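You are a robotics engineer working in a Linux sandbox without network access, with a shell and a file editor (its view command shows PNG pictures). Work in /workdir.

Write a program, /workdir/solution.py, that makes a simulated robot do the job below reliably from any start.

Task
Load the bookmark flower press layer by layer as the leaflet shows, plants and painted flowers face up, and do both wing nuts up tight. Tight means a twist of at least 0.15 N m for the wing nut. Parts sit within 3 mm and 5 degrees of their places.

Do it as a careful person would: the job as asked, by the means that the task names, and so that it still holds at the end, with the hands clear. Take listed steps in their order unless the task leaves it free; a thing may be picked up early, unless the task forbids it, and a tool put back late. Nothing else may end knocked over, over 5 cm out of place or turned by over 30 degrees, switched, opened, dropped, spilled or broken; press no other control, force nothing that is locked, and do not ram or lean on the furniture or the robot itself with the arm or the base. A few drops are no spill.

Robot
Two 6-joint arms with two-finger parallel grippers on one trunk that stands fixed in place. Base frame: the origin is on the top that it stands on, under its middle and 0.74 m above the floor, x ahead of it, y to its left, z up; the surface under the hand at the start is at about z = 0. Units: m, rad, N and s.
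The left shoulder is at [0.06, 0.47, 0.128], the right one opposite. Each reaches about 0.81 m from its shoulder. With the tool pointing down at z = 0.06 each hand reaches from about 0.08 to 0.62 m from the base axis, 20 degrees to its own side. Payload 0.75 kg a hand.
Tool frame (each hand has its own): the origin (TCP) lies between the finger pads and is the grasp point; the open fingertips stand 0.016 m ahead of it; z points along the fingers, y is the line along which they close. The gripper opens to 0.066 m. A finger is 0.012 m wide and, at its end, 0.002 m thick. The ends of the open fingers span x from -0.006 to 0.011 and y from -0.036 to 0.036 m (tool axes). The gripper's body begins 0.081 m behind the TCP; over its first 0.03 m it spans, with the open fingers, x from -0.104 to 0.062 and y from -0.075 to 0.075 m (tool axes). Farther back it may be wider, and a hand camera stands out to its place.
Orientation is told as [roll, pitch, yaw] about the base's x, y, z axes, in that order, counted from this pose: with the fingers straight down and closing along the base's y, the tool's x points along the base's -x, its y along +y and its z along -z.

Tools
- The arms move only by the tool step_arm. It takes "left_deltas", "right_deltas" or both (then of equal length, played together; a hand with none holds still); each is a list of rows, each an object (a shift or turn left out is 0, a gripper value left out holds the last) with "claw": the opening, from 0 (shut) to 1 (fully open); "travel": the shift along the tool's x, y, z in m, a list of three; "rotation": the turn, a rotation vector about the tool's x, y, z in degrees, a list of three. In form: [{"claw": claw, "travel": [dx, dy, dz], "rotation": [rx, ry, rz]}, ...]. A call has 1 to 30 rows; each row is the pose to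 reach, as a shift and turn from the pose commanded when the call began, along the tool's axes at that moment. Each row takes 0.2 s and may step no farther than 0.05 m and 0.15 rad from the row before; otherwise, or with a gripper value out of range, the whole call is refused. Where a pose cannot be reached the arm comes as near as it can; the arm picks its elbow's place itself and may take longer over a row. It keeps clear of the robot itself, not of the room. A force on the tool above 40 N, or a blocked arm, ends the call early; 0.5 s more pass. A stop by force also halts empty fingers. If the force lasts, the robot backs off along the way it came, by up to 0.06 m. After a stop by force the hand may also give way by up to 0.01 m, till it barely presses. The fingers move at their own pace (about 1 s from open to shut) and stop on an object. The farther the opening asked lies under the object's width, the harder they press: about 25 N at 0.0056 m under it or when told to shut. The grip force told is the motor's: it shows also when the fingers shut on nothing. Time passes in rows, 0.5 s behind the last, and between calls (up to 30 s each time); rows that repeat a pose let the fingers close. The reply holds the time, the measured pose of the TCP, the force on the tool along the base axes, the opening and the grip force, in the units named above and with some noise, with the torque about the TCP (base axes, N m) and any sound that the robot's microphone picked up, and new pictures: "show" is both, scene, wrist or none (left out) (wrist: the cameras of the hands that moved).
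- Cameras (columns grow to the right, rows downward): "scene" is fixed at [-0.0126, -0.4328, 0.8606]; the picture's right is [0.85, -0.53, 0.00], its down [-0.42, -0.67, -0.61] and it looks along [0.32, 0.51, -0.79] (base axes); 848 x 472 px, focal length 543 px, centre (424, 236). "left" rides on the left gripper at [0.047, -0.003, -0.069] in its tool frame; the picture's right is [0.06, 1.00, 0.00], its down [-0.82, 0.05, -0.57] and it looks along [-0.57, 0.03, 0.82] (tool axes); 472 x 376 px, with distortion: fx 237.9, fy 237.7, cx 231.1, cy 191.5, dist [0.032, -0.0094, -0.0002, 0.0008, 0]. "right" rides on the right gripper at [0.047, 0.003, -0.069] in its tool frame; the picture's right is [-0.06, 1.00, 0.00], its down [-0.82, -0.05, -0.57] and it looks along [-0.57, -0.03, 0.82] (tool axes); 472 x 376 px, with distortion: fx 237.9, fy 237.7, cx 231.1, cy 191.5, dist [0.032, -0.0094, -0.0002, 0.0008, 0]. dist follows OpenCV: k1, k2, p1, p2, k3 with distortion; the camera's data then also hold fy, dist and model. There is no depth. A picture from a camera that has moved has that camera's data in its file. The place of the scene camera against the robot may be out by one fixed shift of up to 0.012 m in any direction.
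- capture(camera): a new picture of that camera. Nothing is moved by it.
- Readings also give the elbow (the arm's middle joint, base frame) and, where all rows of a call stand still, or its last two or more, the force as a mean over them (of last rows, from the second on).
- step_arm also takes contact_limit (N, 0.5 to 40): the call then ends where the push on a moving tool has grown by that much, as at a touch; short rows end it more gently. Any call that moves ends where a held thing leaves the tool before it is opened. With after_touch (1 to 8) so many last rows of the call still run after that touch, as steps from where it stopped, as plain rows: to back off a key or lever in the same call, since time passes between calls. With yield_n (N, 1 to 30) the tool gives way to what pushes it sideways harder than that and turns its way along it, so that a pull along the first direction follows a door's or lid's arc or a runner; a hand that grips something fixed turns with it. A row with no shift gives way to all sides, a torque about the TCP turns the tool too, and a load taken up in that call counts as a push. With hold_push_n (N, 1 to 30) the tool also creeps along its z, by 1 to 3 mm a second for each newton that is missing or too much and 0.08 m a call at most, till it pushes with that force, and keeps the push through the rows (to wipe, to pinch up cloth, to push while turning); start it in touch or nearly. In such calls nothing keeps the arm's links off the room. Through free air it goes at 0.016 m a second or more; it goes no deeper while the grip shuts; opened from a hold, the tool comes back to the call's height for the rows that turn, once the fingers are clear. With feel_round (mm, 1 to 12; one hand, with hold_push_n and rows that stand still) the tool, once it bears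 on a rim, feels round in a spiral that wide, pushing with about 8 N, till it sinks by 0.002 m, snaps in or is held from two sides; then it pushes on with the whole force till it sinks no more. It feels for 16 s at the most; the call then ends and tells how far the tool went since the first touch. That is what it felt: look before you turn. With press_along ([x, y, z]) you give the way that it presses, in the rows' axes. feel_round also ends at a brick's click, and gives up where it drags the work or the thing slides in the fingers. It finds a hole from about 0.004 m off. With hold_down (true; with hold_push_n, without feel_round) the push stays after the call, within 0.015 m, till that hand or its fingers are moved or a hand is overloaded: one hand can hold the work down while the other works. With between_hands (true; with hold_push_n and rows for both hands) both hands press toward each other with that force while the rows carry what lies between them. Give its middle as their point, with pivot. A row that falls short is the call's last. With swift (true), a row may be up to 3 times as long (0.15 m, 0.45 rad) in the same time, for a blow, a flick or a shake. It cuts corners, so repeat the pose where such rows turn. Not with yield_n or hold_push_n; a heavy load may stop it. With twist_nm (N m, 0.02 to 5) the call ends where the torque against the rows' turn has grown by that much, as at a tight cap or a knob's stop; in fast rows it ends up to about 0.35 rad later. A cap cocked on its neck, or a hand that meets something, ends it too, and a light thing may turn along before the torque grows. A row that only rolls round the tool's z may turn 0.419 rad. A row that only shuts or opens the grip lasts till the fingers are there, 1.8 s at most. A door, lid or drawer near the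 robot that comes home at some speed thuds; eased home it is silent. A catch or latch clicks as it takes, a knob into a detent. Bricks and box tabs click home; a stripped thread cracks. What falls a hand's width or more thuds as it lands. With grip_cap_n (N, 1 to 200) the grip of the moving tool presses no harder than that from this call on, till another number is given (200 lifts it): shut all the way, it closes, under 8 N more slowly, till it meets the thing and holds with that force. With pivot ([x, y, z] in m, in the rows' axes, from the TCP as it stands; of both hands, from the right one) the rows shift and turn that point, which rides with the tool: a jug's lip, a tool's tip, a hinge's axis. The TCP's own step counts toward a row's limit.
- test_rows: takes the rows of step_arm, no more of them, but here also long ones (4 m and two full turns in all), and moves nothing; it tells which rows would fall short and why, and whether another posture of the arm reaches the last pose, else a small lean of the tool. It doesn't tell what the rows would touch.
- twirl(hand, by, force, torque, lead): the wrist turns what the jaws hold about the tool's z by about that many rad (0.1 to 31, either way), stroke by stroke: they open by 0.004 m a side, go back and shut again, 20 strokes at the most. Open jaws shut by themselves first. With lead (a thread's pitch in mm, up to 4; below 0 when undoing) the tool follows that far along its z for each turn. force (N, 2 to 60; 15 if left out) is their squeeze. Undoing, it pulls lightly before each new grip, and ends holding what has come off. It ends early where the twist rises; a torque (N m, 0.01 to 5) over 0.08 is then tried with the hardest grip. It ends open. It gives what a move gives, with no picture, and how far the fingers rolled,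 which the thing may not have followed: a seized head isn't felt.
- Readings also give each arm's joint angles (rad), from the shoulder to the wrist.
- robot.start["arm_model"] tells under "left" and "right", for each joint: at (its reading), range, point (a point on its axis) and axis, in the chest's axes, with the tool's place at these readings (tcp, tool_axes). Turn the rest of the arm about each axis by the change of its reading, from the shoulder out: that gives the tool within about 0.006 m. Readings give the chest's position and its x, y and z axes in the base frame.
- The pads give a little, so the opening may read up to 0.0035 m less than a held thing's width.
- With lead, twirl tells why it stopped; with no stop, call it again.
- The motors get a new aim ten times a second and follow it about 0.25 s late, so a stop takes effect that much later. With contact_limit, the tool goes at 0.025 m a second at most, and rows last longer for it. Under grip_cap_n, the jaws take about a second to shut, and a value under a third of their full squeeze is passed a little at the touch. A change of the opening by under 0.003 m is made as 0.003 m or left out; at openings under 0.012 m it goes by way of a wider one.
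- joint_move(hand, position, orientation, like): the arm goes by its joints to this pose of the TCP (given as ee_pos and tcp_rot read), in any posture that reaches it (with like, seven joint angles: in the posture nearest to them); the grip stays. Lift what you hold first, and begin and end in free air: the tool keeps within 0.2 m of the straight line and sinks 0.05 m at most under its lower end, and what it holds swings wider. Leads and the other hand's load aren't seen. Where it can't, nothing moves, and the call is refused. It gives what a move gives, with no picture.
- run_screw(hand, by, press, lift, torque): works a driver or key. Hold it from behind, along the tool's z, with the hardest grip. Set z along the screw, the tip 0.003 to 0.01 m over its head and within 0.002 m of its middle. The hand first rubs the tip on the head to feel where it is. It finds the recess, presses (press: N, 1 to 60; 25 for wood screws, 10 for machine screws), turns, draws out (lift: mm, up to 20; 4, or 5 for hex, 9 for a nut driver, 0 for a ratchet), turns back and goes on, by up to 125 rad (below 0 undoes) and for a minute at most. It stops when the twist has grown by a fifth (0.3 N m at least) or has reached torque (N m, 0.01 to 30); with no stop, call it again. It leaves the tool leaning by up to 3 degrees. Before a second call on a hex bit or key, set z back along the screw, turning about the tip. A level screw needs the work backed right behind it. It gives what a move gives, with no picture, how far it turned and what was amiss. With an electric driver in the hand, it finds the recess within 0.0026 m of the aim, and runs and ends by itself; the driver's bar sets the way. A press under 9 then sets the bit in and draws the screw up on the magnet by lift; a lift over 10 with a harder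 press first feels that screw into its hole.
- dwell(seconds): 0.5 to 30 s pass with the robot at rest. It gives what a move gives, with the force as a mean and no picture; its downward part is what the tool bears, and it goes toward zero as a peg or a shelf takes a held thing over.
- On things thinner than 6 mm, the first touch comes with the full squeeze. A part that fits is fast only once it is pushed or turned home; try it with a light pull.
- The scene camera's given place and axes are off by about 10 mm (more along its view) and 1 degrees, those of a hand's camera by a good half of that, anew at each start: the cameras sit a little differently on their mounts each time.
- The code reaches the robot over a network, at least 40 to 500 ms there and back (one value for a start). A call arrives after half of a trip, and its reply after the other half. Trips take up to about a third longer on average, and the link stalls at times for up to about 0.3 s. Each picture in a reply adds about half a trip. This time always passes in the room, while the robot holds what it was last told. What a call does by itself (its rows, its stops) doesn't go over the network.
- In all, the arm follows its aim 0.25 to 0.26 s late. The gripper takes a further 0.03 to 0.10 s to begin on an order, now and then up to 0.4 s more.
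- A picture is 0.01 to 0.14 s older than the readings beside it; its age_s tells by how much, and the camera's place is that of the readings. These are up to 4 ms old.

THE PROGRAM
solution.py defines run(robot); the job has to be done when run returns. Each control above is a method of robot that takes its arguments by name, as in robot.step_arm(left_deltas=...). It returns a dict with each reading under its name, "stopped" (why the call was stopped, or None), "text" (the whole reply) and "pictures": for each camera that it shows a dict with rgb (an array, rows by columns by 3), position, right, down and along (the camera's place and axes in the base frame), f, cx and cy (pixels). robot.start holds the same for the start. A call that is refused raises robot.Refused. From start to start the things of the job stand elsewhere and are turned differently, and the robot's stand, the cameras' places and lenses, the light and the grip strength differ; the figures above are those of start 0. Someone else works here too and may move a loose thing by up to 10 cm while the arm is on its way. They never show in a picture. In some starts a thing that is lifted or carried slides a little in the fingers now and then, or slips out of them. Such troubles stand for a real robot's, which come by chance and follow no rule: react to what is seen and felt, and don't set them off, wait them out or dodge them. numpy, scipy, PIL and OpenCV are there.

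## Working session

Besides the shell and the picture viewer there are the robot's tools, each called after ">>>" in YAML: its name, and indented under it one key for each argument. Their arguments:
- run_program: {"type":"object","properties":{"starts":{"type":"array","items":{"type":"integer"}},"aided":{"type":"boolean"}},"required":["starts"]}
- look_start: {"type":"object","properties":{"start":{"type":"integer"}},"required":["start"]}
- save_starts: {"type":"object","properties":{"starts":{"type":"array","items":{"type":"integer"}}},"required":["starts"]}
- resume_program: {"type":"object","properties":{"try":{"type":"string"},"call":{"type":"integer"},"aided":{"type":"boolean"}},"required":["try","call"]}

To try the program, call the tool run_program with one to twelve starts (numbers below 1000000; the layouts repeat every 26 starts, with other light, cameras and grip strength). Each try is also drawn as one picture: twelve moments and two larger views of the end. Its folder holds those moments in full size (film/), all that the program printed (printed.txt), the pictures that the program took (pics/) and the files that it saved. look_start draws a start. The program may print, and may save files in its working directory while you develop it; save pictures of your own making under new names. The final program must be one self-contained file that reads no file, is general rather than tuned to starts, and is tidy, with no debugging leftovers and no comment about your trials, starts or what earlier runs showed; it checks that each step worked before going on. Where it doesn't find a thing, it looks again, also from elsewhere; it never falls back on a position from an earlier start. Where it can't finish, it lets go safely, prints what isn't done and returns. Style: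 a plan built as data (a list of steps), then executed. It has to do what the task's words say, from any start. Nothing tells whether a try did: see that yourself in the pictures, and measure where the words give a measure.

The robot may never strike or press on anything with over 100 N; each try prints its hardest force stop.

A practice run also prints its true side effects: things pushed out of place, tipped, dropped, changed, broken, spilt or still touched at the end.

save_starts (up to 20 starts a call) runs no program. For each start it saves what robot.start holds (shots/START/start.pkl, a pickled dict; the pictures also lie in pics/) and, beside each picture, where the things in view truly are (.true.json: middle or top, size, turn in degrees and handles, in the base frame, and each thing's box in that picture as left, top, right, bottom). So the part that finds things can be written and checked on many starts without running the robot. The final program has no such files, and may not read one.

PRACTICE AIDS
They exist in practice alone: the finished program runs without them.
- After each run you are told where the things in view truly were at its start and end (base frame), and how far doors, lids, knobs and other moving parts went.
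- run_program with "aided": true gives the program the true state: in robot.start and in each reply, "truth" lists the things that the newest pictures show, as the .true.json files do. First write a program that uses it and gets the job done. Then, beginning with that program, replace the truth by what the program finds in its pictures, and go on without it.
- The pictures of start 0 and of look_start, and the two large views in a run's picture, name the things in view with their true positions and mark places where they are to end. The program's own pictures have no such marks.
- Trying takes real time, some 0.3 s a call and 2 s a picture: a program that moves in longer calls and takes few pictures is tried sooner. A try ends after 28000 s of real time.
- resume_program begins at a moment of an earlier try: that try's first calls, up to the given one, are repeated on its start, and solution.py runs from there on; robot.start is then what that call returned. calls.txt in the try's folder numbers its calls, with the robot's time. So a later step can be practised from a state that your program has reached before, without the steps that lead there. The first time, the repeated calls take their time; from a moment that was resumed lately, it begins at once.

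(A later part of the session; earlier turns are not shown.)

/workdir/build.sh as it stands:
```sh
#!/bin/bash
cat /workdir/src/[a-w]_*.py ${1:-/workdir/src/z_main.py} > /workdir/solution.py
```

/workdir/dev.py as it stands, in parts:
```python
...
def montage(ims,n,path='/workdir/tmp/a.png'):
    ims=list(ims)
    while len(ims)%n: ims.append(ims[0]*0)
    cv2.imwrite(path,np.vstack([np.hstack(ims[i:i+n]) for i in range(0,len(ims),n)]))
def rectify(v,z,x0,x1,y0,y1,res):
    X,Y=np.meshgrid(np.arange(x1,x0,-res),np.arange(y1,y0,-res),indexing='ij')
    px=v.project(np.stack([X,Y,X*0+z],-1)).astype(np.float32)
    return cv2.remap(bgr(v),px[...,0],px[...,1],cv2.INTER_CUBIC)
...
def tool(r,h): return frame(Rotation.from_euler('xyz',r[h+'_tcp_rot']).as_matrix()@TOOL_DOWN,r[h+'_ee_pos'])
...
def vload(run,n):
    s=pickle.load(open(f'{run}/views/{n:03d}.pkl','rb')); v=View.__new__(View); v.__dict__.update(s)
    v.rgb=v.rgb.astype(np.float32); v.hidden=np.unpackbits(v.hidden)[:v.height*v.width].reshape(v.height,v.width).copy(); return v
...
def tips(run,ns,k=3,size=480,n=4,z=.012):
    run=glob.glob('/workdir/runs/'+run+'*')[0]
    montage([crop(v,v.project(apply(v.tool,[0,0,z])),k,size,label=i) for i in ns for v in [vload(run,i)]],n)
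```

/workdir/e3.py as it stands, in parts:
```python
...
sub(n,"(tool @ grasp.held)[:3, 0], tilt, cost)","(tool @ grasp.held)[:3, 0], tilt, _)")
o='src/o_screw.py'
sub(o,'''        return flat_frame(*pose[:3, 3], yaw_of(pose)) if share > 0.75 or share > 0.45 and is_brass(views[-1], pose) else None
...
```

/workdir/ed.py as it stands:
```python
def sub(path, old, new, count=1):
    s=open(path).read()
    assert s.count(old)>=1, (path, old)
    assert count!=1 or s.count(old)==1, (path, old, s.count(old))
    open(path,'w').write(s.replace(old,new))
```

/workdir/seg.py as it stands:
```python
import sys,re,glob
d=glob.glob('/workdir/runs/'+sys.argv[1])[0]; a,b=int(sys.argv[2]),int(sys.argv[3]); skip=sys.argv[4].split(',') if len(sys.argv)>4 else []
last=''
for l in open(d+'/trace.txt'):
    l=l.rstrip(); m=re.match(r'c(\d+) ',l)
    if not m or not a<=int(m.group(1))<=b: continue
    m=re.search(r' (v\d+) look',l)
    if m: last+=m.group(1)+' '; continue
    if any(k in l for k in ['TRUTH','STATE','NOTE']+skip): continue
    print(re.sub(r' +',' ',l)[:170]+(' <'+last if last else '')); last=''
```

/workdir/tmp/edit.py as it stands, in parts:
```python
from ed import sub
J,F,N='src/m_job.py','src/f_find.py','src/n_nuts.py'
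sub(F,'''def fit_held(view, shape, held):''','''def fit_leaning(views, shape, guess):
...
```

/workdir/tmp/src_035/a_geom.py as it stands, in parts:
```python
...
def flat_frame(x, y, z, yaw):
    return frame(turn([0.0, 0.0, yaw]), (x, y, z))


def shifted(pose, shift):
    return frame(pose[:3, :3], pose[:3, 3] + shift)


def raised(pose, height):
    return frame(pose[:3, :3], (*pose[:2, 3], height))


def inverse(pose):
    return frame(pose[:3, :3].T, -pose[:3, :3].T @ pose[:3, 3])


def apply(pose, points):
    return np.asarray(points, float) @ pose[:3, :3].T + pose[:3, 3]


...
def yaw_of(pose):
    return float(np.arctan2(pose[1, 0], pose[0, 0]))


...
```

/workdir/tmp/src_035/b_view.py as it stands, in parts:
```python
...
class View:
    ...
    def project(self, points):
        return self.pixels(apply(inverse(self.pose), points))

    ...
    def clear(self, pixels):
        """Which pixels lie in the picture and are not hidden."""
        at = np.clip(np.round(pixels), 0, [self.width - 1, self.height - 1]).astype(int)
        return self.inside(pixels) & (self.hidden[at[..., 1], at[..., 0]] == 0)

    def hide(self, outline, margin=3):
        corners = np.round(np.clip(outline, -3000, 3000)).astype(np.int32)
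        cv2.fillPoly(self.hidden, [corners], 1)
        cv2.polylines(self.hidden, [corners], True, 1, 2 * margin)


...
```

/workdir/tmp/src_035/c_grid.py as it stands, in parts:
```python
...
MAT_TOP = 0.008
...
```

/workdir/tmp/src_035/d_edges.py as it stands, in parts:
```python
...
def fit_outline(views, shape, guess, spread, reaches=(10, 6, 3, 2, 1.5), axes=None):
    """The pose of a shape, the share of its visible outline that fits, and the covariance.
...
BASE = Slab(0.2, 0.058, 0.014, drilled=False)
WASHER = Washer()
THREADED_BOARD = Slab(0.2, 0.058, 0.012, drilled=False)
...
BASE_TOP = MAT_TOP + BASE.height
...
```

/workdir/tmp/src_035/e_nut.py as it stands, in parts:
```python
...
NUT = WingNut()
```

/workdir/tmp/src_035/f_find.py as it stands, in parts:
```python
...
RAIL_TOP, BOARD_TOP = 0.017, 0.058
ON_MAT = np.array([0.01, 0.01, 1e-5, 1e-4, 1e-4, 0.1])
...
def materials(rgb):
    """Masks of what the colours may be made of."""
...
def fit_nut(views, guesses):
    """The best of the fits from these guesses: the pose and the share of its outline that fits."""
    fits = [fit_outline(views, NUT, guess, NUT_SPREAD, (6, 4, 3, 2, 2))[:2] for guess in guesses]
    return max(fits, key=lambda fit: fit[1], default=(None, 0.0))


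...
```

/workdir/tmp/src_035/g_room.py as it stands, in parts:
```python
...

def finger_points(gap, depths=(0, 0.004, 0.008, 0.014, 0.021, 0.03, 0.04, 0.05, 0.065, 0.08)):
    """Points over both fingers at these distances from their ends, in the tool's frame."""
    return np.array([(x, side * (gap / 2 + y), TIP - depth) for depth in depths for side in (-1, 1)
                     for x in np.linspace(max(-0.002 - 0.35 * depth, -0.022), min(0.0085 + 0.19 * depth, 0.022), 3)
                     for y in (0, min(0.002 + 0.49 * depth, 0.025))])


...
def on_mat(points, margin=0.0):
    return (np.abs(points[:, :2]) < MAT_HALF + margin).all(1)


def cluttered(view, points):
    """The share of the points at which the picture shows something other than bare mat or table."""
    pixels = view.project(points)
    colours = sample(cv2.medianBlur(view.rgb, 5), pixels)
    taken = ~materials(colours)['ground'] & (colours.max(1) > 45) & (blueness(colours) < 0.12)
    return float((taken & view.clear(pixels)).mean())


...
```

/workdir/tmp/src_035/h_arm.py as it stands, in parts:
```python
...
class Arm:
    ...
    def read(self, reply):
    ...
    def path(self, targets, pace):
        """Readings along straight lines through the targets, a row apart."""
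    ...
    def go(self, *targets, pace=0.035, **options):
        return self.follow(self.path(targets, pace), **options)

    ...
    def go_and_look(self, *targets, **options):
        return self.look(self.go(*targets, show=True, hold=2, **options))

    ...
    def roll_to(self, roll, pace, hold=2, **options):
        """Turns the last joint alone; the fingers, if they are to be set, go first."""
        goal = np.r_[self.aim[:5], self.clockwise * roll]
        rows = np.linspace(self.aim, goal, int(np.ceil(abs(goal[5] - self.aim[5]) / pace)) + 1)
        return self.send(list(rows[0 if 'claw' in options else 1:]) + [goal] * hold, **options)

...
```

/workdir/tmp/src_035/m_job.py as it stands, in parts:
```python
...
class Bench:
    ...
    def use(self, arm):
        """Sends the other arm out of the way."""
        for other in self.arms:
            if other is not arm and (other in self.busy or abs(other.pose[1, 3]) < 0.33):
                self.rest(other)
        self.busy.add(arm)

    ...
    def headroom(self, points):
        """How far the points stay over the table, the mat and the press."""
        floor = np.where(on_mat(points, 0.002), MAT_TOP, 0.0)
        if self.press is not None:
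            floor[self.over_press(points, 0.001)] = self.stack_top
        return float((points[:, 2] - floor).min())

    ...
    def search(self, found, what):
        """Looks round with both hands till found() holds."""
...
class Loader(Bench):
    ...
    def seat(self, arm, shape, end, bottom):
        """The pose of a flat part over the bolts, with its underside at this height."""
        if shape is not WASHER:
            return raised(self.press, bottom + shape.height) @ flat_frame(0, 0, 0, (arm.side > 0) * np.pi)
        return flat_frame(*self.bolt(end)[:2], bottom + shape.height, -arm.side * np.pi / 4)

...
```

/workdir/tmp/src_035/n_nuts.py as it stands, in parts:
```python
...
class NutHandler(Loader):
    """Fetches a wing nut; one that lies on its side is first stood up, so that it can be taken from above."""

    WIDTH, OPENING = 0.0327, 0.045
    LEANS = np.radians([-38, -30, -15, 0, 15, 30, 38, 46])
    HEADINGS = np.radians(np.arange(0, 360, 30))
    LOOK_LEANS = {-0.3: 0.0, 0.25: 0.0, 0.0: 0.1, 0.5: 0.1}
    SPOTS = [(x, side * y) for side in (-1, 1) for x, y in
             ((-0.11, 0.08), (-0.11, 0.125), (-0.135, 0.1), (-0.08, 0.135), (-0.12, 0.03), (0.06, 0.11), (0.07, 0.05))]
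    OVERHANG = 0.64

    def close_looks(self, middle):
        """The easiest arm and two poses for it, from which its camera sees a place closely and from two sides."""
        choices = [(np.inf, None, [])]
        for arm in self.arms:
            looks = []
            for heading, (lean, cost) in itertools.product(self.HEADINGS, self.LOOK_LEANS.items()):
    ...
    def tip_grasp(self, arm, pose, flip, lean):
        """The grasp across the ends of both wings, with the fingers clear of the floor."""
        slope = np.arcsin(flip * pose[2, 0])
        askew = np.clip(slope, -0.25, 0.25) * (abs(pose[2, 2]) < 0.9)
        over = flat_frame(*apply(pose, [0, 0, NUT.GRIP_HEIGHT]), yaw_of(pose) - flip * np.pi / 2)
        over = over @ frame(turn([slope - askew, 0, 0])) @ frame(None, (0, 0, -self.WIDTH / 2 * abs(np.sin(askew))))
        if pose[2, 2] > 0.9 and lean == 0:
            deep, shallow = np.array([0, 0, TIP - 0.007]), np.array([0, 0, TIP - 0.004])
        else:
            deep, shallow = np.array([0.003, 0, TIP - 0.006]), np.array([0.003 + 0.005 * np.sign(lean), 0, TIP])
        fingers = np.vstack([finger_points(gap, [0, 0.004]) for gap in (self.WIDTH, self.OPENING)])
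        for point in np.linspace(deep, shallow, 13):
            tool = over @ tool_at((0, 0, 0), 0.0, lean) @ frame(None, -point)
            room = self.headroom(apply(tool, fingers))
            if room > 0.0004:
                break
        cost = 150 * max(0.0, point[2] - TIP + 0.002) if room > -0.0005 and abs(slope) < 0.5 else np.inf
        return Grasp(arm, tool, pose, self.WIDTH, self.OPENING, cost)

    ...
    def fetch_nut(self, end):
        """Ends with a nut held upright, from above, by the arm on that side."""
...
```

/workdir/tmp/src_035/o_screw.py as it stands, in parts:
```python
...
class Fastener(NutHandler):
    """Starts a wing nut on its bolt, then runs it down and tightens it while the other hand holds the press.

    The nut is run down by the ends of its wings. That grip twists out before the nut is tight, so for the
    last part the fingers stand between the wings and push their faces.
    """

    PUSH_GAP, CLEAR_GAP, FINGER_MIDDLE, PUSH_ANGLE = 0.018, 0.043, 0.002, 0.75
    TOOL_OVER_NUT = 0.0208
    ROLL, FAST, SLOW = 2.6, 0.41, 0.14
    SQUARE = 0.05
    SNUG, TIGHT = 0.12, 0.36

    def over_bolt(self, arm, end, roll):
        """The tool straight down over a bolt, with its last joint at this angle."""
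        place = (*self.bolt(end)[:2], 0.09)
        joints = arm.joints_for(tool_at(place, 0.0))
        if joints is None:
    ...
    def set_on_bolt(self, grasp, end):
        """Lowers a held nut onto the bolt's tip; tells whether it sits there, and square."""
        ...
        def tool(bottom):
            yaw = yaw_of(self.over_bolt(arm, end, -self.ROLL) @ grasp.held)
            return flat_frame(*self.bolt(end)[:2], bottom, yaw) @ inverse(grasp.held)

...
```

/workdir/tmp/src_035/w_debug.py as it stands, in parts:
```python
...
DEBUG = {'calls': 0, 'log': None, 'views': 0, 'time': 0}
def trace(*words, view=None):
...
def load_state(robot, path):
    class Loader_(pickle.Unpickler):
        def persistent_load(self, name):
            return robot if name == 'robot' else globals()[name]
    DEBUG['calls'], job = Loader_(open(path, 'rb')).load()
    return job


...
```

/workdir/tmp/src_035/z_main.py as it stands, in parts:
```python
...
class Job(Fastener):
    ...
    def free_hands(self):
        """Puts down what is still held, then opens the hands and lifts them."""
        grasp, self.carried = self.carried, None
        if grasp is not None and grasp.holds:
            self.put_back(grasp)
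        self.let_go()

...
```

```bash
cd /workdir; grep -E "STATE (9|10)" runs/036_start17[489]/trace.txt; c=$(grep -m1 "STATE 10" runs/036_start174/trace.txt | sed 's/c\([0-9]*\) .*/\1/'); python seg.py 036_start174 $c $((c+125)) settle,press,"on bolt",stroke | cut -c1-175; grep -h "set down" runs/036*/trace.txt | cut -c1-120
```

```text
runs/036_start174/trace.txt:c235 t427 STATE 9 saved at call 235
runs/036_start174/trace.txt:c349 t0 STATE 10 saved at call 349
runs/036_start178/trace.txt:c246 t403 STATE 9 saved at call 246
runs/036_start178/trace.txt:c368 t0 STATE 10 saved at call 368
runs/036_start179/trace.txt:c202 t388 STATE 9 saved at call 202
runs/036_start179/trace.txt:c309 t0 STATE 10 saved at call 309
c349 t0 === STEP ('fasten', 'wing nut', 1) <v120 
c354 t738 noted [('wing nut', [-181.0, -56.0, 8.0])] <v121 v122 
c354 t738 noted [('wing nut', [-181.0, -57.0, 7.0])]
c354 t738 nut [-180.9 -56.2 6.1] axis [ 0.2 -1. 0. ] wings [-1. -0.2 -0. ] 0.89
c354 t738 plan 1.65 None pinch 0.05
c355 t750 take nut right lean 0 moved [ 0.3 0.1 -0.2 -3.5 2.8 -0.5] grip [ 3.8 -3.2 10.4] 0.05043894648880269 <v123 
c361 t759 gripped 0.0104 off [ 0.4 0.3 -0.3 6.4 -2.8 3.1]
c362 t761 held [ -6.9 -2.7 7.3 0.7 61.7 -10.4] 0.36 <v124 
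c362 t761 set down (-0.12, -0.03) axis [-0.1 -1. 0. ] wings [-1. 0.1 -0. ] None 0.02612771029780152
c363 t769 held [ -9.9 -2.6 12.7 3.2 -60.5 -3.6] 0.35 <v125 
c373 t785 noted [('wing nut', [-120.0, -44.0, 13.0])] <v126 
c375 t794 noted [('wing nut', [-120.0, -43.0, 12.0])] <v127 v128 
c375 t794 noted [('wing nut', [-120.0, -43.0, 14.0])]
c375 t794 nut [-120.3 -43.5 14.1] axis [ 0.2 -1. -0. ] wings [-1. -0.2 0.3] 0.91
c375 t794 plan 0.63 0 pinch 0.70
c376 t804 take nut right lean -46 moved [-0.1 0.2 0.4 -1.9 3.2 -6.1] grip [ 4.7 -0. 12.7] 0.3849085191425754 <v129 
c380 t811 gripped 0.0317 off [ 0.9 -0.2 -0.1 -14.5 -3.4 -10.3]
c381 t813 held [ 1.2 -0.7 -2.2 -16.4 -23.3 15.6] 0.96 <v130 
c381 t813 set down (-0.12, -0.03) axis [ 0.1 -0.1 1. ] wings [-0.712 -0.701 0.049] 0 0.0879551387674221
c382 t822 held [ -1.3 -0.2 2.2 -9.4 -12.5 7.8] 0.97 <v131 
c383 t826 TROUBLE the right arm stopped: stopped in row 7 (right hand): the held thing left the tool; the commanded pose is now the measured one
c385 t828 TROUBLE the right arm stopped: stopped in row 1 (right hand): the held thing left the tool; the commanded pose is now the measured one
c392 t846 noted [] <v132 
c395 t858 noted [('wing nut', [-119.0, -37.0, 7.0]), ('wing nut', [-17.0, 24.0, 51.0]), ('wing nut', [-23.0, -18.0, 57.0])] <v133 v134 v135 
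c397 t868 noted [] <v136 v137 
c397 t868 noted []
c399 t877 noted [] <v138 v139 
c399 t877 noted []
c401 t888 noted [('wing nut', [-117.0, -32.0, 10.0])] <v140 v141 
c401 t888 noted [('wing nut', [-117.0, -32.0, 13.0])]
c401 t888 nut [-117.4 -32.2 14. ] axis [-0.004 -0.726 0.688] wings [-0.057 -0.686 -0.725] 0.79
c401 t888 plan 2.14 None pinch 0.54
c402 t899 take nut left lean 0 moved [-0. 0.1 -0. -6.7 -6.1 3.8] grip [ 0.3 -0. 2.7] 0.5416237345693686 <v142 
c408 t908 gripped 0.0129 off [ 0.9 -0.6 0.7 -6.6 -2.6 -7.4]
c409 t910 held [-1.3 0.7 0. 28.3 -5.9 5.1] 0.84 <v143 
c409 t910 set down (-0.12, -0.03) axis [ 0.019 -0.727 0.687] wings [-0.077 -0.686 -0.723] None 0.00037987544588431456
c410 t915 held [-0.5 0.2 0.7 -1.7 -1.7 1.5] 0.82 <v144 
c420 t930 noted [('wing nut', [-119.0, -22.0, 13.0])] <v145 
c422 t940 noted [('wing nut', [-119.0, -21.0, 15.0])] <v146 v147 
c422 t940 noted [('wing nut', [-119.0, -21.0, 17.0])]
c422 t940 nut [-118.7 -20.7 16.6] axis [-0.008 0.829 0.559] wings [ 0.107 0.557 -0.824] 0.93
c422 t940 plan 2.86 None pinch 1.26
c423 t949 take nut left lean 0 moved [ 0. -0. 0.2 -3.4 -5.1 3.6] grip [1.4 1.1 1.6] 1.2550507385882823 <v148 
c427 t960 gripped 0.0274 off [ -1.2 -3.3 1.8 -18. -3.5 -7.9]
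c428 t962 held [ 6.8 2.7 -3.2 -10. -144.6 4.2] 0.50 <v149 
c428 t962 set down (-0.12, -0.03) axis [-0.291 0.741 0.605] wings [ 0.046 0.643 -0.765] None 0.025815472896692483
c429 t968 TROUBLE the part has slipped out of the fingers <v150 
c433 t976 noted [] <v151 
c435 t985 noted [] <v152 
c437 t997 noted [] <v153 
c440 t1009 noted [('wing nut', [-117.0, -16.0, 7.0])] <v154 v155 v156 
c442 t1020 noted [('wing nut', [-116.0, -11.0, 3.0])] <v157 v158 
c442 t1020 noted [('wing nut', [-116.0, -13.0, 10.0])]
c442 t1020 nut [-115.6 -12.9 10.2] axis [-0.2 0.3 0.9] wings [ 0.381 -0.832 0.402] 0.88
c442 t1020 plan 0.61 0 pinch 0.19
c444 t1034 take nut right lean 0 moved [ 0.1 -0.1 -0.1 1.1 0.7 1.6] grip [-0. 0. 12.] 0.6061144250339706 <v159 
c448 t1041 gripped 0.0325 off [-1.1 0.3 0.2 -7.5 1.5 1.5]
c449 t1043 held [ 0.2 0.1 -0.7 33.6 75.5 -21.9] 0.93 <v160 
c449 t1043 set down (-0.12, -0.03) axis [-0. 0. 1.] wings [ 0.516 -0.856 0.027] 0 0.009251034702222284
c450 t1050 held [ 0.1 0. -0.1 -4.2 3.6 -3.5] 0.95 <v161 
c450 t1050 set down (-0.12, 0.03) axis [-0. 0. 1.] wings [ 0.519 -0.854 0.023] 0 0.009251034702222284
c451 t1056 held [ 0. 0. 0.1 -1. -0.1 -2.4] 0.99 <v162 
c451 t1056 set down (-0.11, 0.08) axis [-0. 0. 1.] wings [ 0.521 -0.853 0.022] 0 0.20669224323917929
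c452 t1062 held [ 0.2 0.1 2.5 -11.7 6.1 10.4] 1.00 <v163 
c461 t1076 noted [('wing nut', [-109.0, 81.0, 7.0])] <v164 
c463 t1084 noted [('wing nut', [-110.0, 81.0, 8.0])] <v165 v166 
c463 t1084 noted [('wing nut', [-110.0, 86.0, 0.0])]
c463 t1084 nut [-109.6 81.2 8. ] axis [-0. 0. 1.] wings [-0.503 0.864 -0.008] 0.80
c465 t1096 take nut left lean 0 moved [ 0. 0. -0.1 0.7 -0.5 2.7] grip [ 0. -0. 9.] 0.1 <v167 
c469 t1102 gripped 0.0319 off [ 0.5 -0.6 -0.2 -6.9 1. -5.9]
c470 t1104 held [ 0.3 -0.8 0.3 -2.9 12.3 -1.5] 1.00 <v168 
c471 t1108 held [ 0.2 -0. 1.9 -0.7 -4.3 -3. ] 0.94 <v169 
c472 t1110 held [-0.3 -0. 0.5 2.3 -2.5 2.8] 0.99 <v170 
c474 t0 held [ 0.2 0.1 -0.4 -3.9 5.2 1. ] 0.96 <v171 
c248 t472 set down (-0.12, -0.03) axis [0. 1. 0.] wings [-1.  0. -0.] None 0.0007888248428971512
c362 t761 set down (-0.12, -0.03) axis [-0.1 -1.   0. ] wings [-1.   0.1 -0. ] None 0.02612771029780152
c381 t813 set down (-0.12, -0.03) axis [ 0.1 -0.1  1. ] wings [-0.712 -0.701  0.049] 0 0.0879551387674221
c409 t910 set down (-0.12, -0.03) axis [ 0.019 -0.727  0.687] wings [-0.077 -0.686 -0.723] None 0.00037987544588431456
c428 t962 set down (-0.12, -0.03) axis [-0.291  0.741  0.605] wings [ 0.046  0.643 -0.765] None 0.025815472896692483
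c449 t1043 set down (-0.12, -0.03) axis [-0.  0.  1.] wings [ 0.516 -0.856  0.027] 0 0.009251034702222284
c450 t1050 set down (-0.12, 0.03) axis [-0.  0.  1.] wings [ 0.519 -0.854  0.023] 0 0.009251034702222284
c451 t1056 set down (-0.11, 0.08) axis [-0.  0.  1.] wings [ 0.521 -0.853  0.022] 0 0.20669224323917929
c260 t437 set down (-0.11, -0.08) axis [0.2 0.1 1. ] wings [ 0.716 -0.694 -0.073] 0 0.0992243468787623
c381 t705 set down (-0.11, 0.125) axis [0.495 0.869 0.   ] wings [ 0.83  -0.473 -0.296] 1.5707963267948966 0.00062420875
c396 t748 set down (-0.11, 0.08) axis [0.1 0.1 1. ] wings [ 1.  -0.3 -0. ] 0 0.0009146679256819113
c217 t430 set down (-0.11, -0.125) axis [-0.2  0.1  1. ] wings [-0.3 -1.   0. ] 0 0.051846046111852
c320 t700 set down (-0.11, 0.08) axis [-0.  1.  0.] wings [-1.  -0.  -0.2] None 0.0010109728871811276
c334 t745 set down (-0.11, 0.125) axis [0.244 0.422 0.873] wings [ 0.74  -0.663  0.114] 0 0.05530985656729568
```

```bash
cd /workdir; cat > t.py <<'E'
from dev import *
run='runs/036_start174'
ims=[]
for n in (132,133,134,135,151,152,153,154):
    v=vload(run,n); im=rectify(v,RAIL_TOP,-.17,.17,-.4,.4,.001)
    px=v.project(np.stack([*np.meshgrid(np.arange(.17,-.17,-.001),np.arange(.4,-.4,-.001),indexing='ij'),np.full(im.shape[:2],RAIL_TOP)],-1))
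    im[~v.clear(px)]=0
    ims.append(im); 
    wood=materials(im[...,::-1].astype(np.float32))['wood']
    lab,k=ndimage.label(wood)
    for s in ndimage.find_objects(lab):
        h,w=s[0].stop-s[0].start,s[1].stop-s[1].start
        if h>25 and w<25: print(n,'x',170-s[0].stop,170-s[0].start,'y',400-s[1].stop,400-s[1].start)
montage(ims,2)
E
python t.py; grep -n "RAIL_TOP" src/*.py | cut -c1-150
```

```text
132 x -139 128 y -213 -195
132 x -138 127 y -302 -281
132 x 50 81 y -198 -195
132 x -135 -99 y 21 30
133 x 37 128 y 203 213
133 x 86 127 y 284 301
133 x 40 83 y 199 201
133 x -119 -48 y 198 204
133 x -116 -51 y 205 212
134 x -134 -90 y -30 -15
134 x -130 -93 y 30 32
134 x -135 -94 y 21 30
134 x -138 -109 y -212 -192
135 x 35 129 y 204 210
135 x -138 127 y -213 -194
135 x -138 127 y -302 -280
135 x -135 -94 y 21 33
135 x -134 -94 y -30 -16
151 x -140 127 y 294 303
151 x -140 127 y 205 214
151 x -7 41 y 63 86
151 x -43 15 y 91 102
151 x -136 -101 y 21 33
152 x -140 128 y -215 -207
152 x -140 128 y -304 -294
152 x 9 42 y -87 -72
152 x -24 14 y -103 -90
152 x -136 -96 y 14 27
152 x -135 -99 y -35 -18
153 x -139 128 y -213 -195
153 x -139 128 y -303 -281
153 x -135 -94 y 21 30
154 x 37 128 y 203 213
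154 x 86 127 y 284 302
154 x 40 79 y 199 200
154 x -120 -49 y 198 203
154 x -118 -52 y 205 212
src/f_find.py:7:RAIL_TOP, BOARD_TOP = 0.017, 0.058
src/f_find.py:141:    levels = np.array([BOARD_TOP, RAIL_TOP, MAT_TOP, 0.0]) + shape.height
src/m_job.py:128:        room = min(self.clearance(arm, tool, gap, without), apply(tool, BODY)[:, 2].min() - RAIL_TOP)
src/m_job.py:173:        seen = [part for finder in finders for part in finder(view, (MAT_TOP + RAIL_TOP) / 2)]
src/m_job.py:302:                cost += 1 + 4 * sum(cluttered(view, np.insert(spots, 2, z, 1)) for z in (pose[2, 3] - 0.003, RAIL_TOP))
```

View /workdir/tmp/a.png

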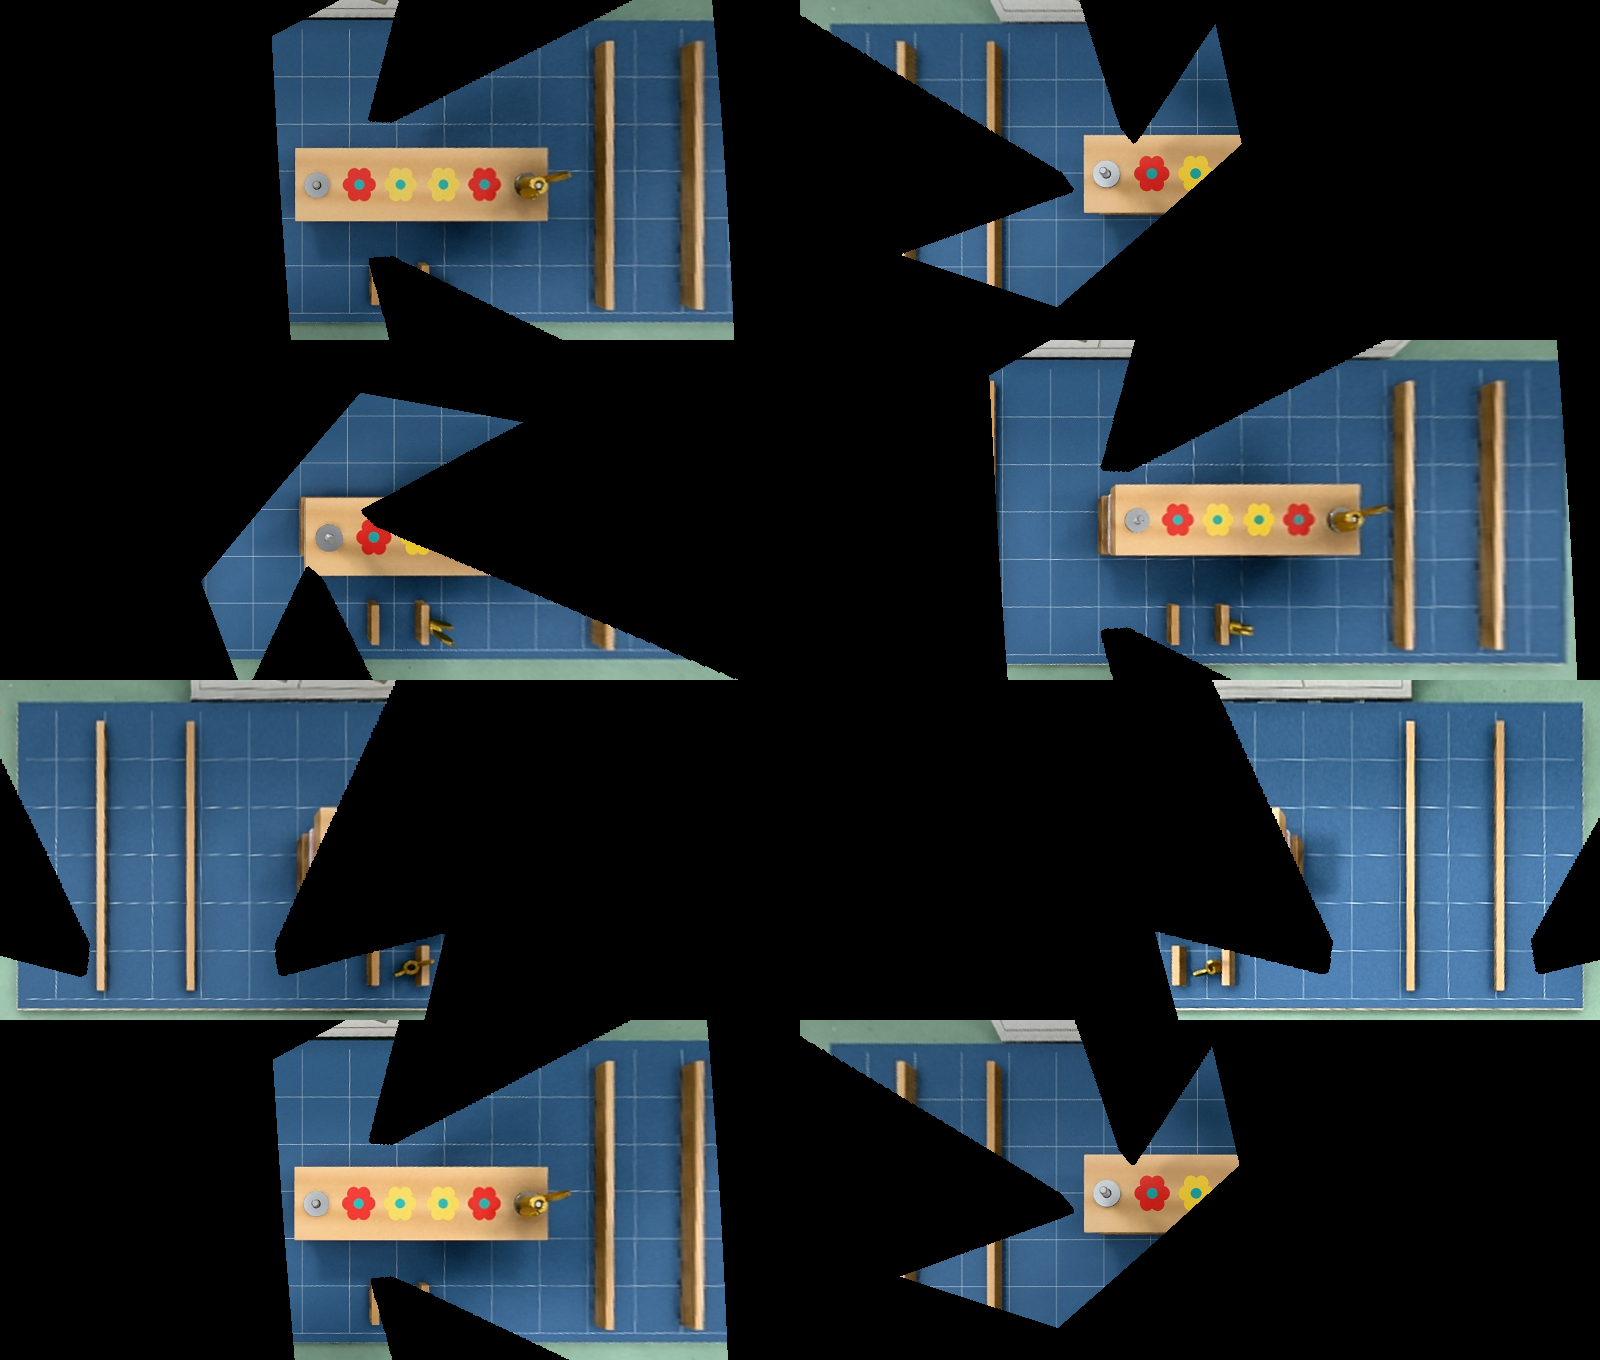

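```bash
cd /workdir; cat exp/t_stand.py | head -40; cat > t.py <<'E'
from ed import sub
sub('src/g_room.py','''def cluttered(''','''def over_rail(points, margin):
    return (np.abs(points[:, None, :2] - RAILS[:, :2]) < RAILS[:, 2:] + margin).all(2).any(1)


def cluttered(''')
sub('src/g_room.py','''def finger_points(''','''# The rails that are part of the mat: x and y of the middle, half the length and half the width.
RAILS = np.array([(x, side * y, half, 0.004) for side in (-1, 1)
                  for x, y, half in ((-0.115, 0.025, 0.02), (-0.005, 0.21, 0.135), (-0.005, 0.3, 0.135))])


def finger_points(''')
sub('src/g_room.py','''0.03)])


# The rails''','''0.03)])

# The rails''')
sub('src/m_job.py','''stay over the table, the mat and the press."""
        floor = np.where(on_mat(points, 0.002), MAT_TOP, 0.0)
''','''stay over the table, the mat, its rails and the press."""
        floor = np.select([over_rail(points, 0.0015), on_mat(points, 0.002)], [RAIL_TOP, MAT_TOP], 0.0)
''')
sub('src/n_nuts.py',"(-0.12, 0.03), (0.06","(-0.13, 0.065), (0.06")
sub('src/n_nuts.py',"fingers = np.vstack([finger_points(gap, [0, 0.004]) for gap in (self.WIDTH, self.OPENING)])","fingers = np.vstack([finger_points(gap, [0, 0.004, 0.008, 0.012]) for gap in (self.WIDTH, self.OPENING)])")
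f='src/o_screw.py'
sub(f,"self.over_bolt(arm, end, -self.ROLL) @ grasp.held)","self.over_bolt(arm, end, self.BACK - self.ROLL) @ grasp.held)")
sub(f,"ROLL, FAST, SLOW = 2.6, 0.41, 0.14","ROLL, BACK, FAST, SLOW = 2.6, 0.8, 0.41, 0.14")
E
python t.py; awk 'length>120' src/n_nuts.py | grep -v trace; cat > exp/t_lift.py <<'E'
E
cat src/z_main.py | sed '/^def run(robot):/,$d' > exp/t_lift.py; cat >> exp/t_lift.py <<'E'
def run(robot):
    job = load_state(robot, '/workdir/runs/036_start179/state_9.pkl')
    end = -1
    grasp = job.fetch_nut(end)
    arm = grasp.arm
    job.use(arm)
    for number, (forward, back) in enumerate([(0, 0), (0, 0), (0, .8), (.3, .8), (0, 0), (.3, 0), (0, .8), (1.5, 0), (4.4, .8), (0, .8), (0, 0), (.1, .4), (.1, 0), (4.4, .8)]):
        try:
            sits = job.set_on_bolt(grasp, end)
        except Trouble as trouble:
            print('trouble', trouble)
            job.free_hands()
            grasp = job.fetch_nut(end)
            continue
        start = arm.roll
        if forward:
            arm.roll_to(start + forward, 0.25)
        if back:
            arm.roll_to(start - back, 0.25)
        for again in range(3):
            low = arm.pose
            view = arm.go_and_look(shifted(low, [0, 0, 0.016]), pace=0.004)
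            NUT.hide(view, view.tool @ grasp.held)
            board = raised(job.press, job.stack_top)
            narrow = fit_outline([view], THREADED_BOARD, board, ON_MAT * [0.5, 0.5, 1, 1, 1, 0.4], (8, 4, 2))[1]
            wide = fit_outline([view], THREADED_BOARD, board, ON_MAT, (24, 16, 8, 4, 2))[1]
            washer = job.seat(arm, WASHER, end, job.stack_top)
            old = [fit_outline([view], WASHER, pose, ON_MAT * [0.1, 0.1, 1, 1, 1, 0.1], (5, 3, 2, 1.5))[1] for pose in (washer, shifted(washer, (view.tool - low)[:3, 3]))]
            z = [t['centre'][2] for t in DEBUG['truth'] if 'top board' in t['name']]
            print(number, forward, back, 'sits', sits, 'again', again, 'v', view.number, 'lift %.1f' % ((view.tool - low)[2, 3] * 1e3), 'board %.2f %.2f' % (narrow, wide), 'washer %.2f %.2f' % tuple(old), 'true z', z)
            if z and z[0] < 0.0545:
                break
            arm.go(low, pace=0.004)
            arm.roll_to(max(-2.9, min(start, arm.roll) - 0.5), 0.25)
    job.free_hands()
E
./build.sh exp/t_lift.py; grep -n "STATE 9" runs/036_start179/trace.txt; head -3 runs/036_start179/calls.txt
```

```text
# ---------------------------------------------------------------- the job

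RIGHT, BOTH, LEFT = -1, 0, 1
BOLTS = {RIGHT: 'the right bolt', BOTH: 'both bolts', LEFT: 'the left bolt'}

PLAN = [
    ('lay', 'card', BOTH),
    ('lay', 'pansy sheet', BOTH),
    ('lay', 'blotter', BOTH),
    ('lay', 'card', BOTH),
    ('lay', 'fern sheet', BOTH),
    ('lay', 'blotter', BOTH),
    ('lay', 'top board', BOTH),
    ('lay', 'washer', RIGHT),
    ('lay', 'washer', LEFT),
    ('fasten', 'wing nut', RIGHT),
    ('fasten', 'wing nut', LEFT),
]

MISHAPS = (Trouble, ValueError, cv2.error)


class Job(Fastener):
    """Carries the steps out, and takes a step up again after a mishap."""

    TRIES = 10

    def free_hands(self):
        """Puts down what is still held, then opens the hands and lifts them."""
        grasp, self.carried = self.carried, None
        if grasp is not None and grasp.holds:
            self.put_back(grasp)
        self.let_go()

    def get_ready(self):
        self.find_mat()
        for arm in self.arms:
            self.take_bearings(arm)
250:c202 t388 STATE 9 saved at call 202
1 1.3 s joint_move
2 1.6 s capture
3 4.2 s joint_move
```

>>> resume_program:
  try: "036_start179"
  call: 202
  aided: true

```text
start 179: the program ran to its end; ended at 955 s after 244 calls; force stops 0; side effects: none; picture: runs/037_start179/film.png
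truly, at the start (base frame, m): corrugated card middle [0.275, 0.24, 0.019], turned -90.0 degrees; pansy sheet middle [0.37, -0.27, 0.019], turned -90.0 degrees; pink blotter middle [0.465, 0.24, 0.019], turned -90.0 degrees; corrugated card middle [0.465, -0.27, 0.019], turned -90.0 degrees; fern sheet middle [0.37, 0.24, 0.019], turned -90.0 degrees; pink blotter middle [0.275, -0.27, 0.019], turned -90.0 degrees; painted top board middle [0.47, -0.015, 0.014], turned -90.0 degrees; washer middle [0.26, 0.01, 0.018], turned -90.0 degrees; washer middle [0.26, -0.04, 0.018], turned -90.0 degrees; wing nut middle [0.207, 0.09, 0.007], turned -174.0 degrees; wing nut middle [0.293, -0.076, 0.015], turned -91.0 degrees; press base middle [0.36, -0.015, 0.038], turned -90.0 degrees; blue project board middle [0.375, -0.015, 0.009], turned -90.0 degrees; leaflet middle [0.635, -0.015, 0.133], turned -90.0 degrees; coloured pencil middle [0.631, 0.461, 0.09], turned -160.0 degrees; coloured pencil middle [0.663, 0.447, 0.084], turned -70.0 degrees
truly, at the end (base frame, m): corrugated card middle [0.347, -0.032, 0.025], turned -75.0 degrees; pansy sheet middle [0.347, -0.032, 0.029], turned -75.0 degrees; pink blotter middle [0.347, -0.031, 0.044], turned -75.0 degrees; corrugated card middle [0.347, -0.032, 0.037], turned -75.0 degrees; fern sheet middle [0.347, -0.031, 0.041], turned -75.0 degrees; pink blotter middle [0.346, -0.032, 0.033], turned -75.0 degrees; painted top board middle [0.347, -0.031, 0.052], turned -75.0 degrees; wing nut middle [0.245, 0.049, 0.017], turned 133.0 degrees; wing nut middle [0.269, -0.139, 0.017], turned -105.0 degrees; press base middle [0.346, -0.033, 0.038], turned -75.0 degrees; blue project board middle [0.375, -0.015, 0.009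], turned -90.0 degrees; coloured pencil middle [0.631, 0.461, 0.09], turned -160.0 degrees; leaflet middle [0.635, -0.015, 0.133], turned -90.0 degrees; coloured pencil middle [0.663, 0.447, 0.084], turned -70.0 degrees; coloured pencil middle [0.648, 0.49, 0.073], turned 110.0 degrees; pencil pot middle [0.655, 0.47, 0.05], turned -90.0 degrees
0 0 0 sits False again 0 v 16 lift 14.5 board 0.88 0.88 washer 0.74 0.00 true z [0.052]
1 0 0 sits False again 0 v 21 lift 14.6 board 0.81 0.81 washer 0.77 0.00 true z [0.052]
trouble the wing nut has tipped in the fingers
3 0.3 0.8 sits True again 0 v 48 lift 13.6 board 0.65 0.63 washer 0.82 0.00 true z [0.052]
4 0 0 sits True again 0 v 53 lift 13.8 board 0.84 0.86 washer 0.28 0.00 true z [0.052]
5 0.3 0 sits True again 0 v 58 lift 10.9 board 0.76 0.38 washer 0.17 0.87 true z [0.059]
5 0.3 0 sits True again 1 v 59 lift 14.9 board 1.00 0.51 washer 0.73 0.00 true z [0.052]
6 0 0.8 sits False again 0 v 64 lift 14.5 board 1.00 0.60 washer 0.77 0.00 true z [0.052]
7 1.5 0 sits True again 0 v 69 lift 10.2 board 0.69 0.77 washer 0.37 0.00 true z [0.058]
7 1.5 0 sits True again 1 v 70 lift 16.0 board 1.00 0.55 washer 0.88 0.00 true z [0.052]
8 4.4 0.8 sits True again 0 v 75 lift 13.5 board 0.89 0.81 washer 0.82 0.00 true z [0.052]
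trouble the wing nut has tipped in the fingers
10 0 0 sits True again 0 v 84 lift 13.2 board 1.00 0.89 washer 0.93 0.00 true z [0.052]
11 0.1 0.4 sits True again 0 v 89 lift 13.6 board 1.00 0.53 washer 0.75 0.00 true z [0.052]
12 0.1 0 sits True again 0 v 94 lift 8.8 board 0.69 0.65 washer 0.16 0.80 true z [0.058]
12 0.1 0 sits True again 1 v 95 lift 15.0 board 0.16 0.13 washer 0.16 0.00 true z [0.052]
trouble the press is not where it was
```

```bash
cd /workdir; python -c "
from dev import *
tips('037_start179',[48,53,58,69,70,94,95,96],2.2,380,4,.03)
"; python seg.py 037_start179 405 450 settle | cut -c1-150
```

```text
c405 t0 held [ 0.1 0. -0.2 -0.3 3.7 1.3] 0.98 <v88 
c405 t0 dipped [ 1. 0.7 -1.2] [ 6.7 17. ] [-2. -1.3 4.4]
c409 t878 held [-0.3 -0. 0.7 3.8 4.8 -2.1] 0.99 <v89 v90 
c409 t878 press [ 4.1 -9.8] 0.84 [ 2.2 -10. ] 83.38 0.68 ['0.26', '0.68']
c410 t880 held [ 0.3 0. -0.8 -6.4 -12.3 2. ] 0.98 <v91 
c418 t0 held [-0.1 0. 0.1 -0.3 -1. -0.7] 0.97 <v92 
c421 t0 held [ -0.3 -0.1 -0.1 4.4 -27.9 -5.5] 0.98 <v93 
c421 t0 dipped [-0.3 0. -1.1] [41.5 -5.4] [-1.7 -1.8 6.5]
c427 t906 held [ 0.6 0.2 0.8 -26.6 62.4 20.2] 1.00 <v94 v95 v96 
c427 t906 press [ 18.5 -16. ] 0.45 [ 17.2 -15.3] 89.72 0.30 ['0.30', '0.30']
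c433 t923 noted [('wing nut', [-128.0, 59.0, 12.0]), ('wing nut', [-102.0, -127.0, 20.0])] <v97 
c435 t930 noted [('wing nut', [-106.0, -124.0, 8.0])] <v98 v99 
c435 t930 noted [('wing nut', [-105.0, -123.0, 6.0])]
c435 t930 nut [-105.4 -124. 8.1] axis [-0. -0. 1.] wings [-0.3 -1. -0. ] 0.84
c436 t938 take nut right lean 0 moved [-0.1 0. -0.1 1.9 3.2 0.6] grip [ 0. -0. 9.] 0.0 <v100 
c440 t944 gripped 0.0319 off [-0.2 -0.9 -0.2 -1.6 -2.1 -8.2]
c441 t946 held [-0.7 1. 1.8 5.3 10. 0.1] 1.00 <v101 
```

View /workdir/tmp/a.png

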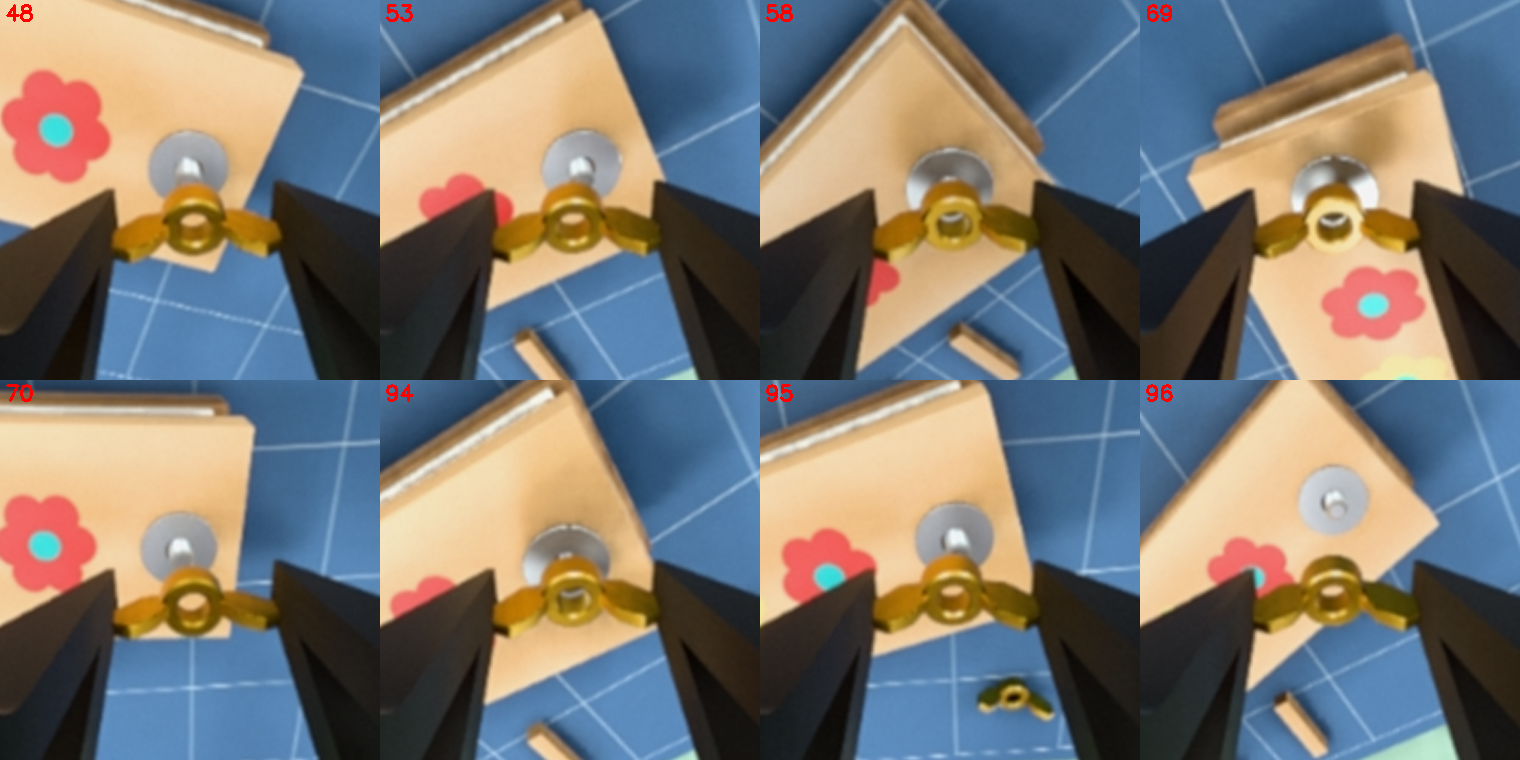

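```bash
cd /workdir; cat > t.py <<'E'
from dev import *
import re
def share(v,bolt,reaches,k):
    return fit_outline([v],WASHER,flat_frame(*bolt,.06,0),ON_MAT*[k,k,1,1,1,.1],reaches)[1]
pos,neg=[],[]
for run in sorted(glob.glob('runs/03[67]_start*')+glob.glob('runs/02[45]_start*')):
    if not os.path.exists(run+'/views/001.pkl'): continue
    L=open(run+'/trace.txt').read().split('\n'); vs=[]
    for i,l in enumerate(L):
        m=re.search(r' v(\d+) look',l)
        if m: n=int(m.group(1))
        m=re.search(r'press \[[^\]]*\] [\d.]+ \[([^\]]*)\] ([\d.]+)',l)
        if m: pn,press=n,flat_frame(*np.array(m.group(1).split(),float)/1e3,BASE_TOP,np.radians(float(m.group(2))))
        if 'dipped' in l: vs.append((pn,n,press))
    for pn,n,press in vs:
        try: a,b=vload(run,pn),vload(run,n)
        except Exception: continue
        bolts=apply(press,BASE.holes)[:,:2]; bolt=bolts[np.linalg.norm(bolts-b.tool[:2,3],axis=1).argmin()]
        nut=fit_nut([b],[flat_frame(*bolt,.0665,yaw_of(b.tool)+np.pi/2)])[0]; held=inverse(b.tool)@nut
        NUT.hide(a,a.tool@held); NUT.hide(b,nut); b.pose=shifted(b.pose,[0,0,.026])
        opts=[((5,3,2,1.5),.1),((8,5,3,2,1.5),.3),((14,8,5,3,2,1.5),.5)]
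        pos.append([share(a,bolt+d,*o) for d in (0,[.003,.002]) for o in opts]); neg.append([share(b,bolt+d,*o) for d in (0,[.003,.002]) for o in opts])
pos,neg=np.array(pos),np.array(neg); print(len(pos))
print('free',np.percentile(pos,[0,5,50],axis=0).round(2)); print('hanging',np.percentile(neg,[50,95,100],axis=0).round(2))
E
python t.py; grep " press " runs/037_start179/trace.txt | cut -c1-75
```

```text
49
free [[0.67 0.63 0.63 0.12 0.68 0.63]
 [0.69 0.68 0.68 0.14 0.69 0.68]
 [0.81 0.79 0.79 0.68 0.79 0.79]]
hanging [[0.14 0.22 0.19 0.07 0.16 0.17]
 [0.34 0.32 0.33 0.23 0.29 0.35]
 [0.55 0.5  0.39 0.36 0.31 0.4 ]]
c226 t468 press [-13.2  -0.3] 0.75 [-14.8   0.2] 90.17 0.72 ['0.24', '0.72'
c232 t477 press [-14.4  -0.8] 0.80 [-15.   -0.9] 89.95 1.00 ['1.00', '1.00'
c303 t680 press [-11.6  -1. ] 0.82 [-14.3  -0.5] 89.29 0.80 ['0.25', '0.80'
c315 t700 press [-11.7  -0.9] 0.90 [-13.7  -0.5] 89.21 0.82 ['0.29', '0.82'
c326 t716 press [-10.5  -5.4] 0.84 [-13.1  -4.9] 88.17 0.76 ['0.20', '0.76'
c339 t738 press [-8.4 -5. ] 0.77 [-11.4  -6. ] 88.67 0.82 ['0.68', '0.82']
c347 t752 press [-7.3 -5.3] 0.79 [-9.9 -5.7] 87.82 0.69 ['0.15', '0.69']
c359 t774 press [-3.9 -6. ] 0.83 [-6.7 -6.5] 86.92 0.79 ['0.20', '0.79']
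c385 t842 press [-1.1 -6.7] 0.74 [-1.8 -6.5] 85.20 0.81 ['0.81', '0.81']
c398 t860 press [ 3.  -9.5] 0.86 [ 0.3 -9.8] 84.62 0.80 ['0.80', '0.79']
c409 t878 press [ 4.1 -9.8] 0.84 [  2.2 -10. ] 83.38 0.68 ['0.26', '0.68']
c427 t906 press [ 18.5 -16. ] 0.45 [ 17.2 -15.3] 89.72 0.30 ['0.30', '0.30'
```

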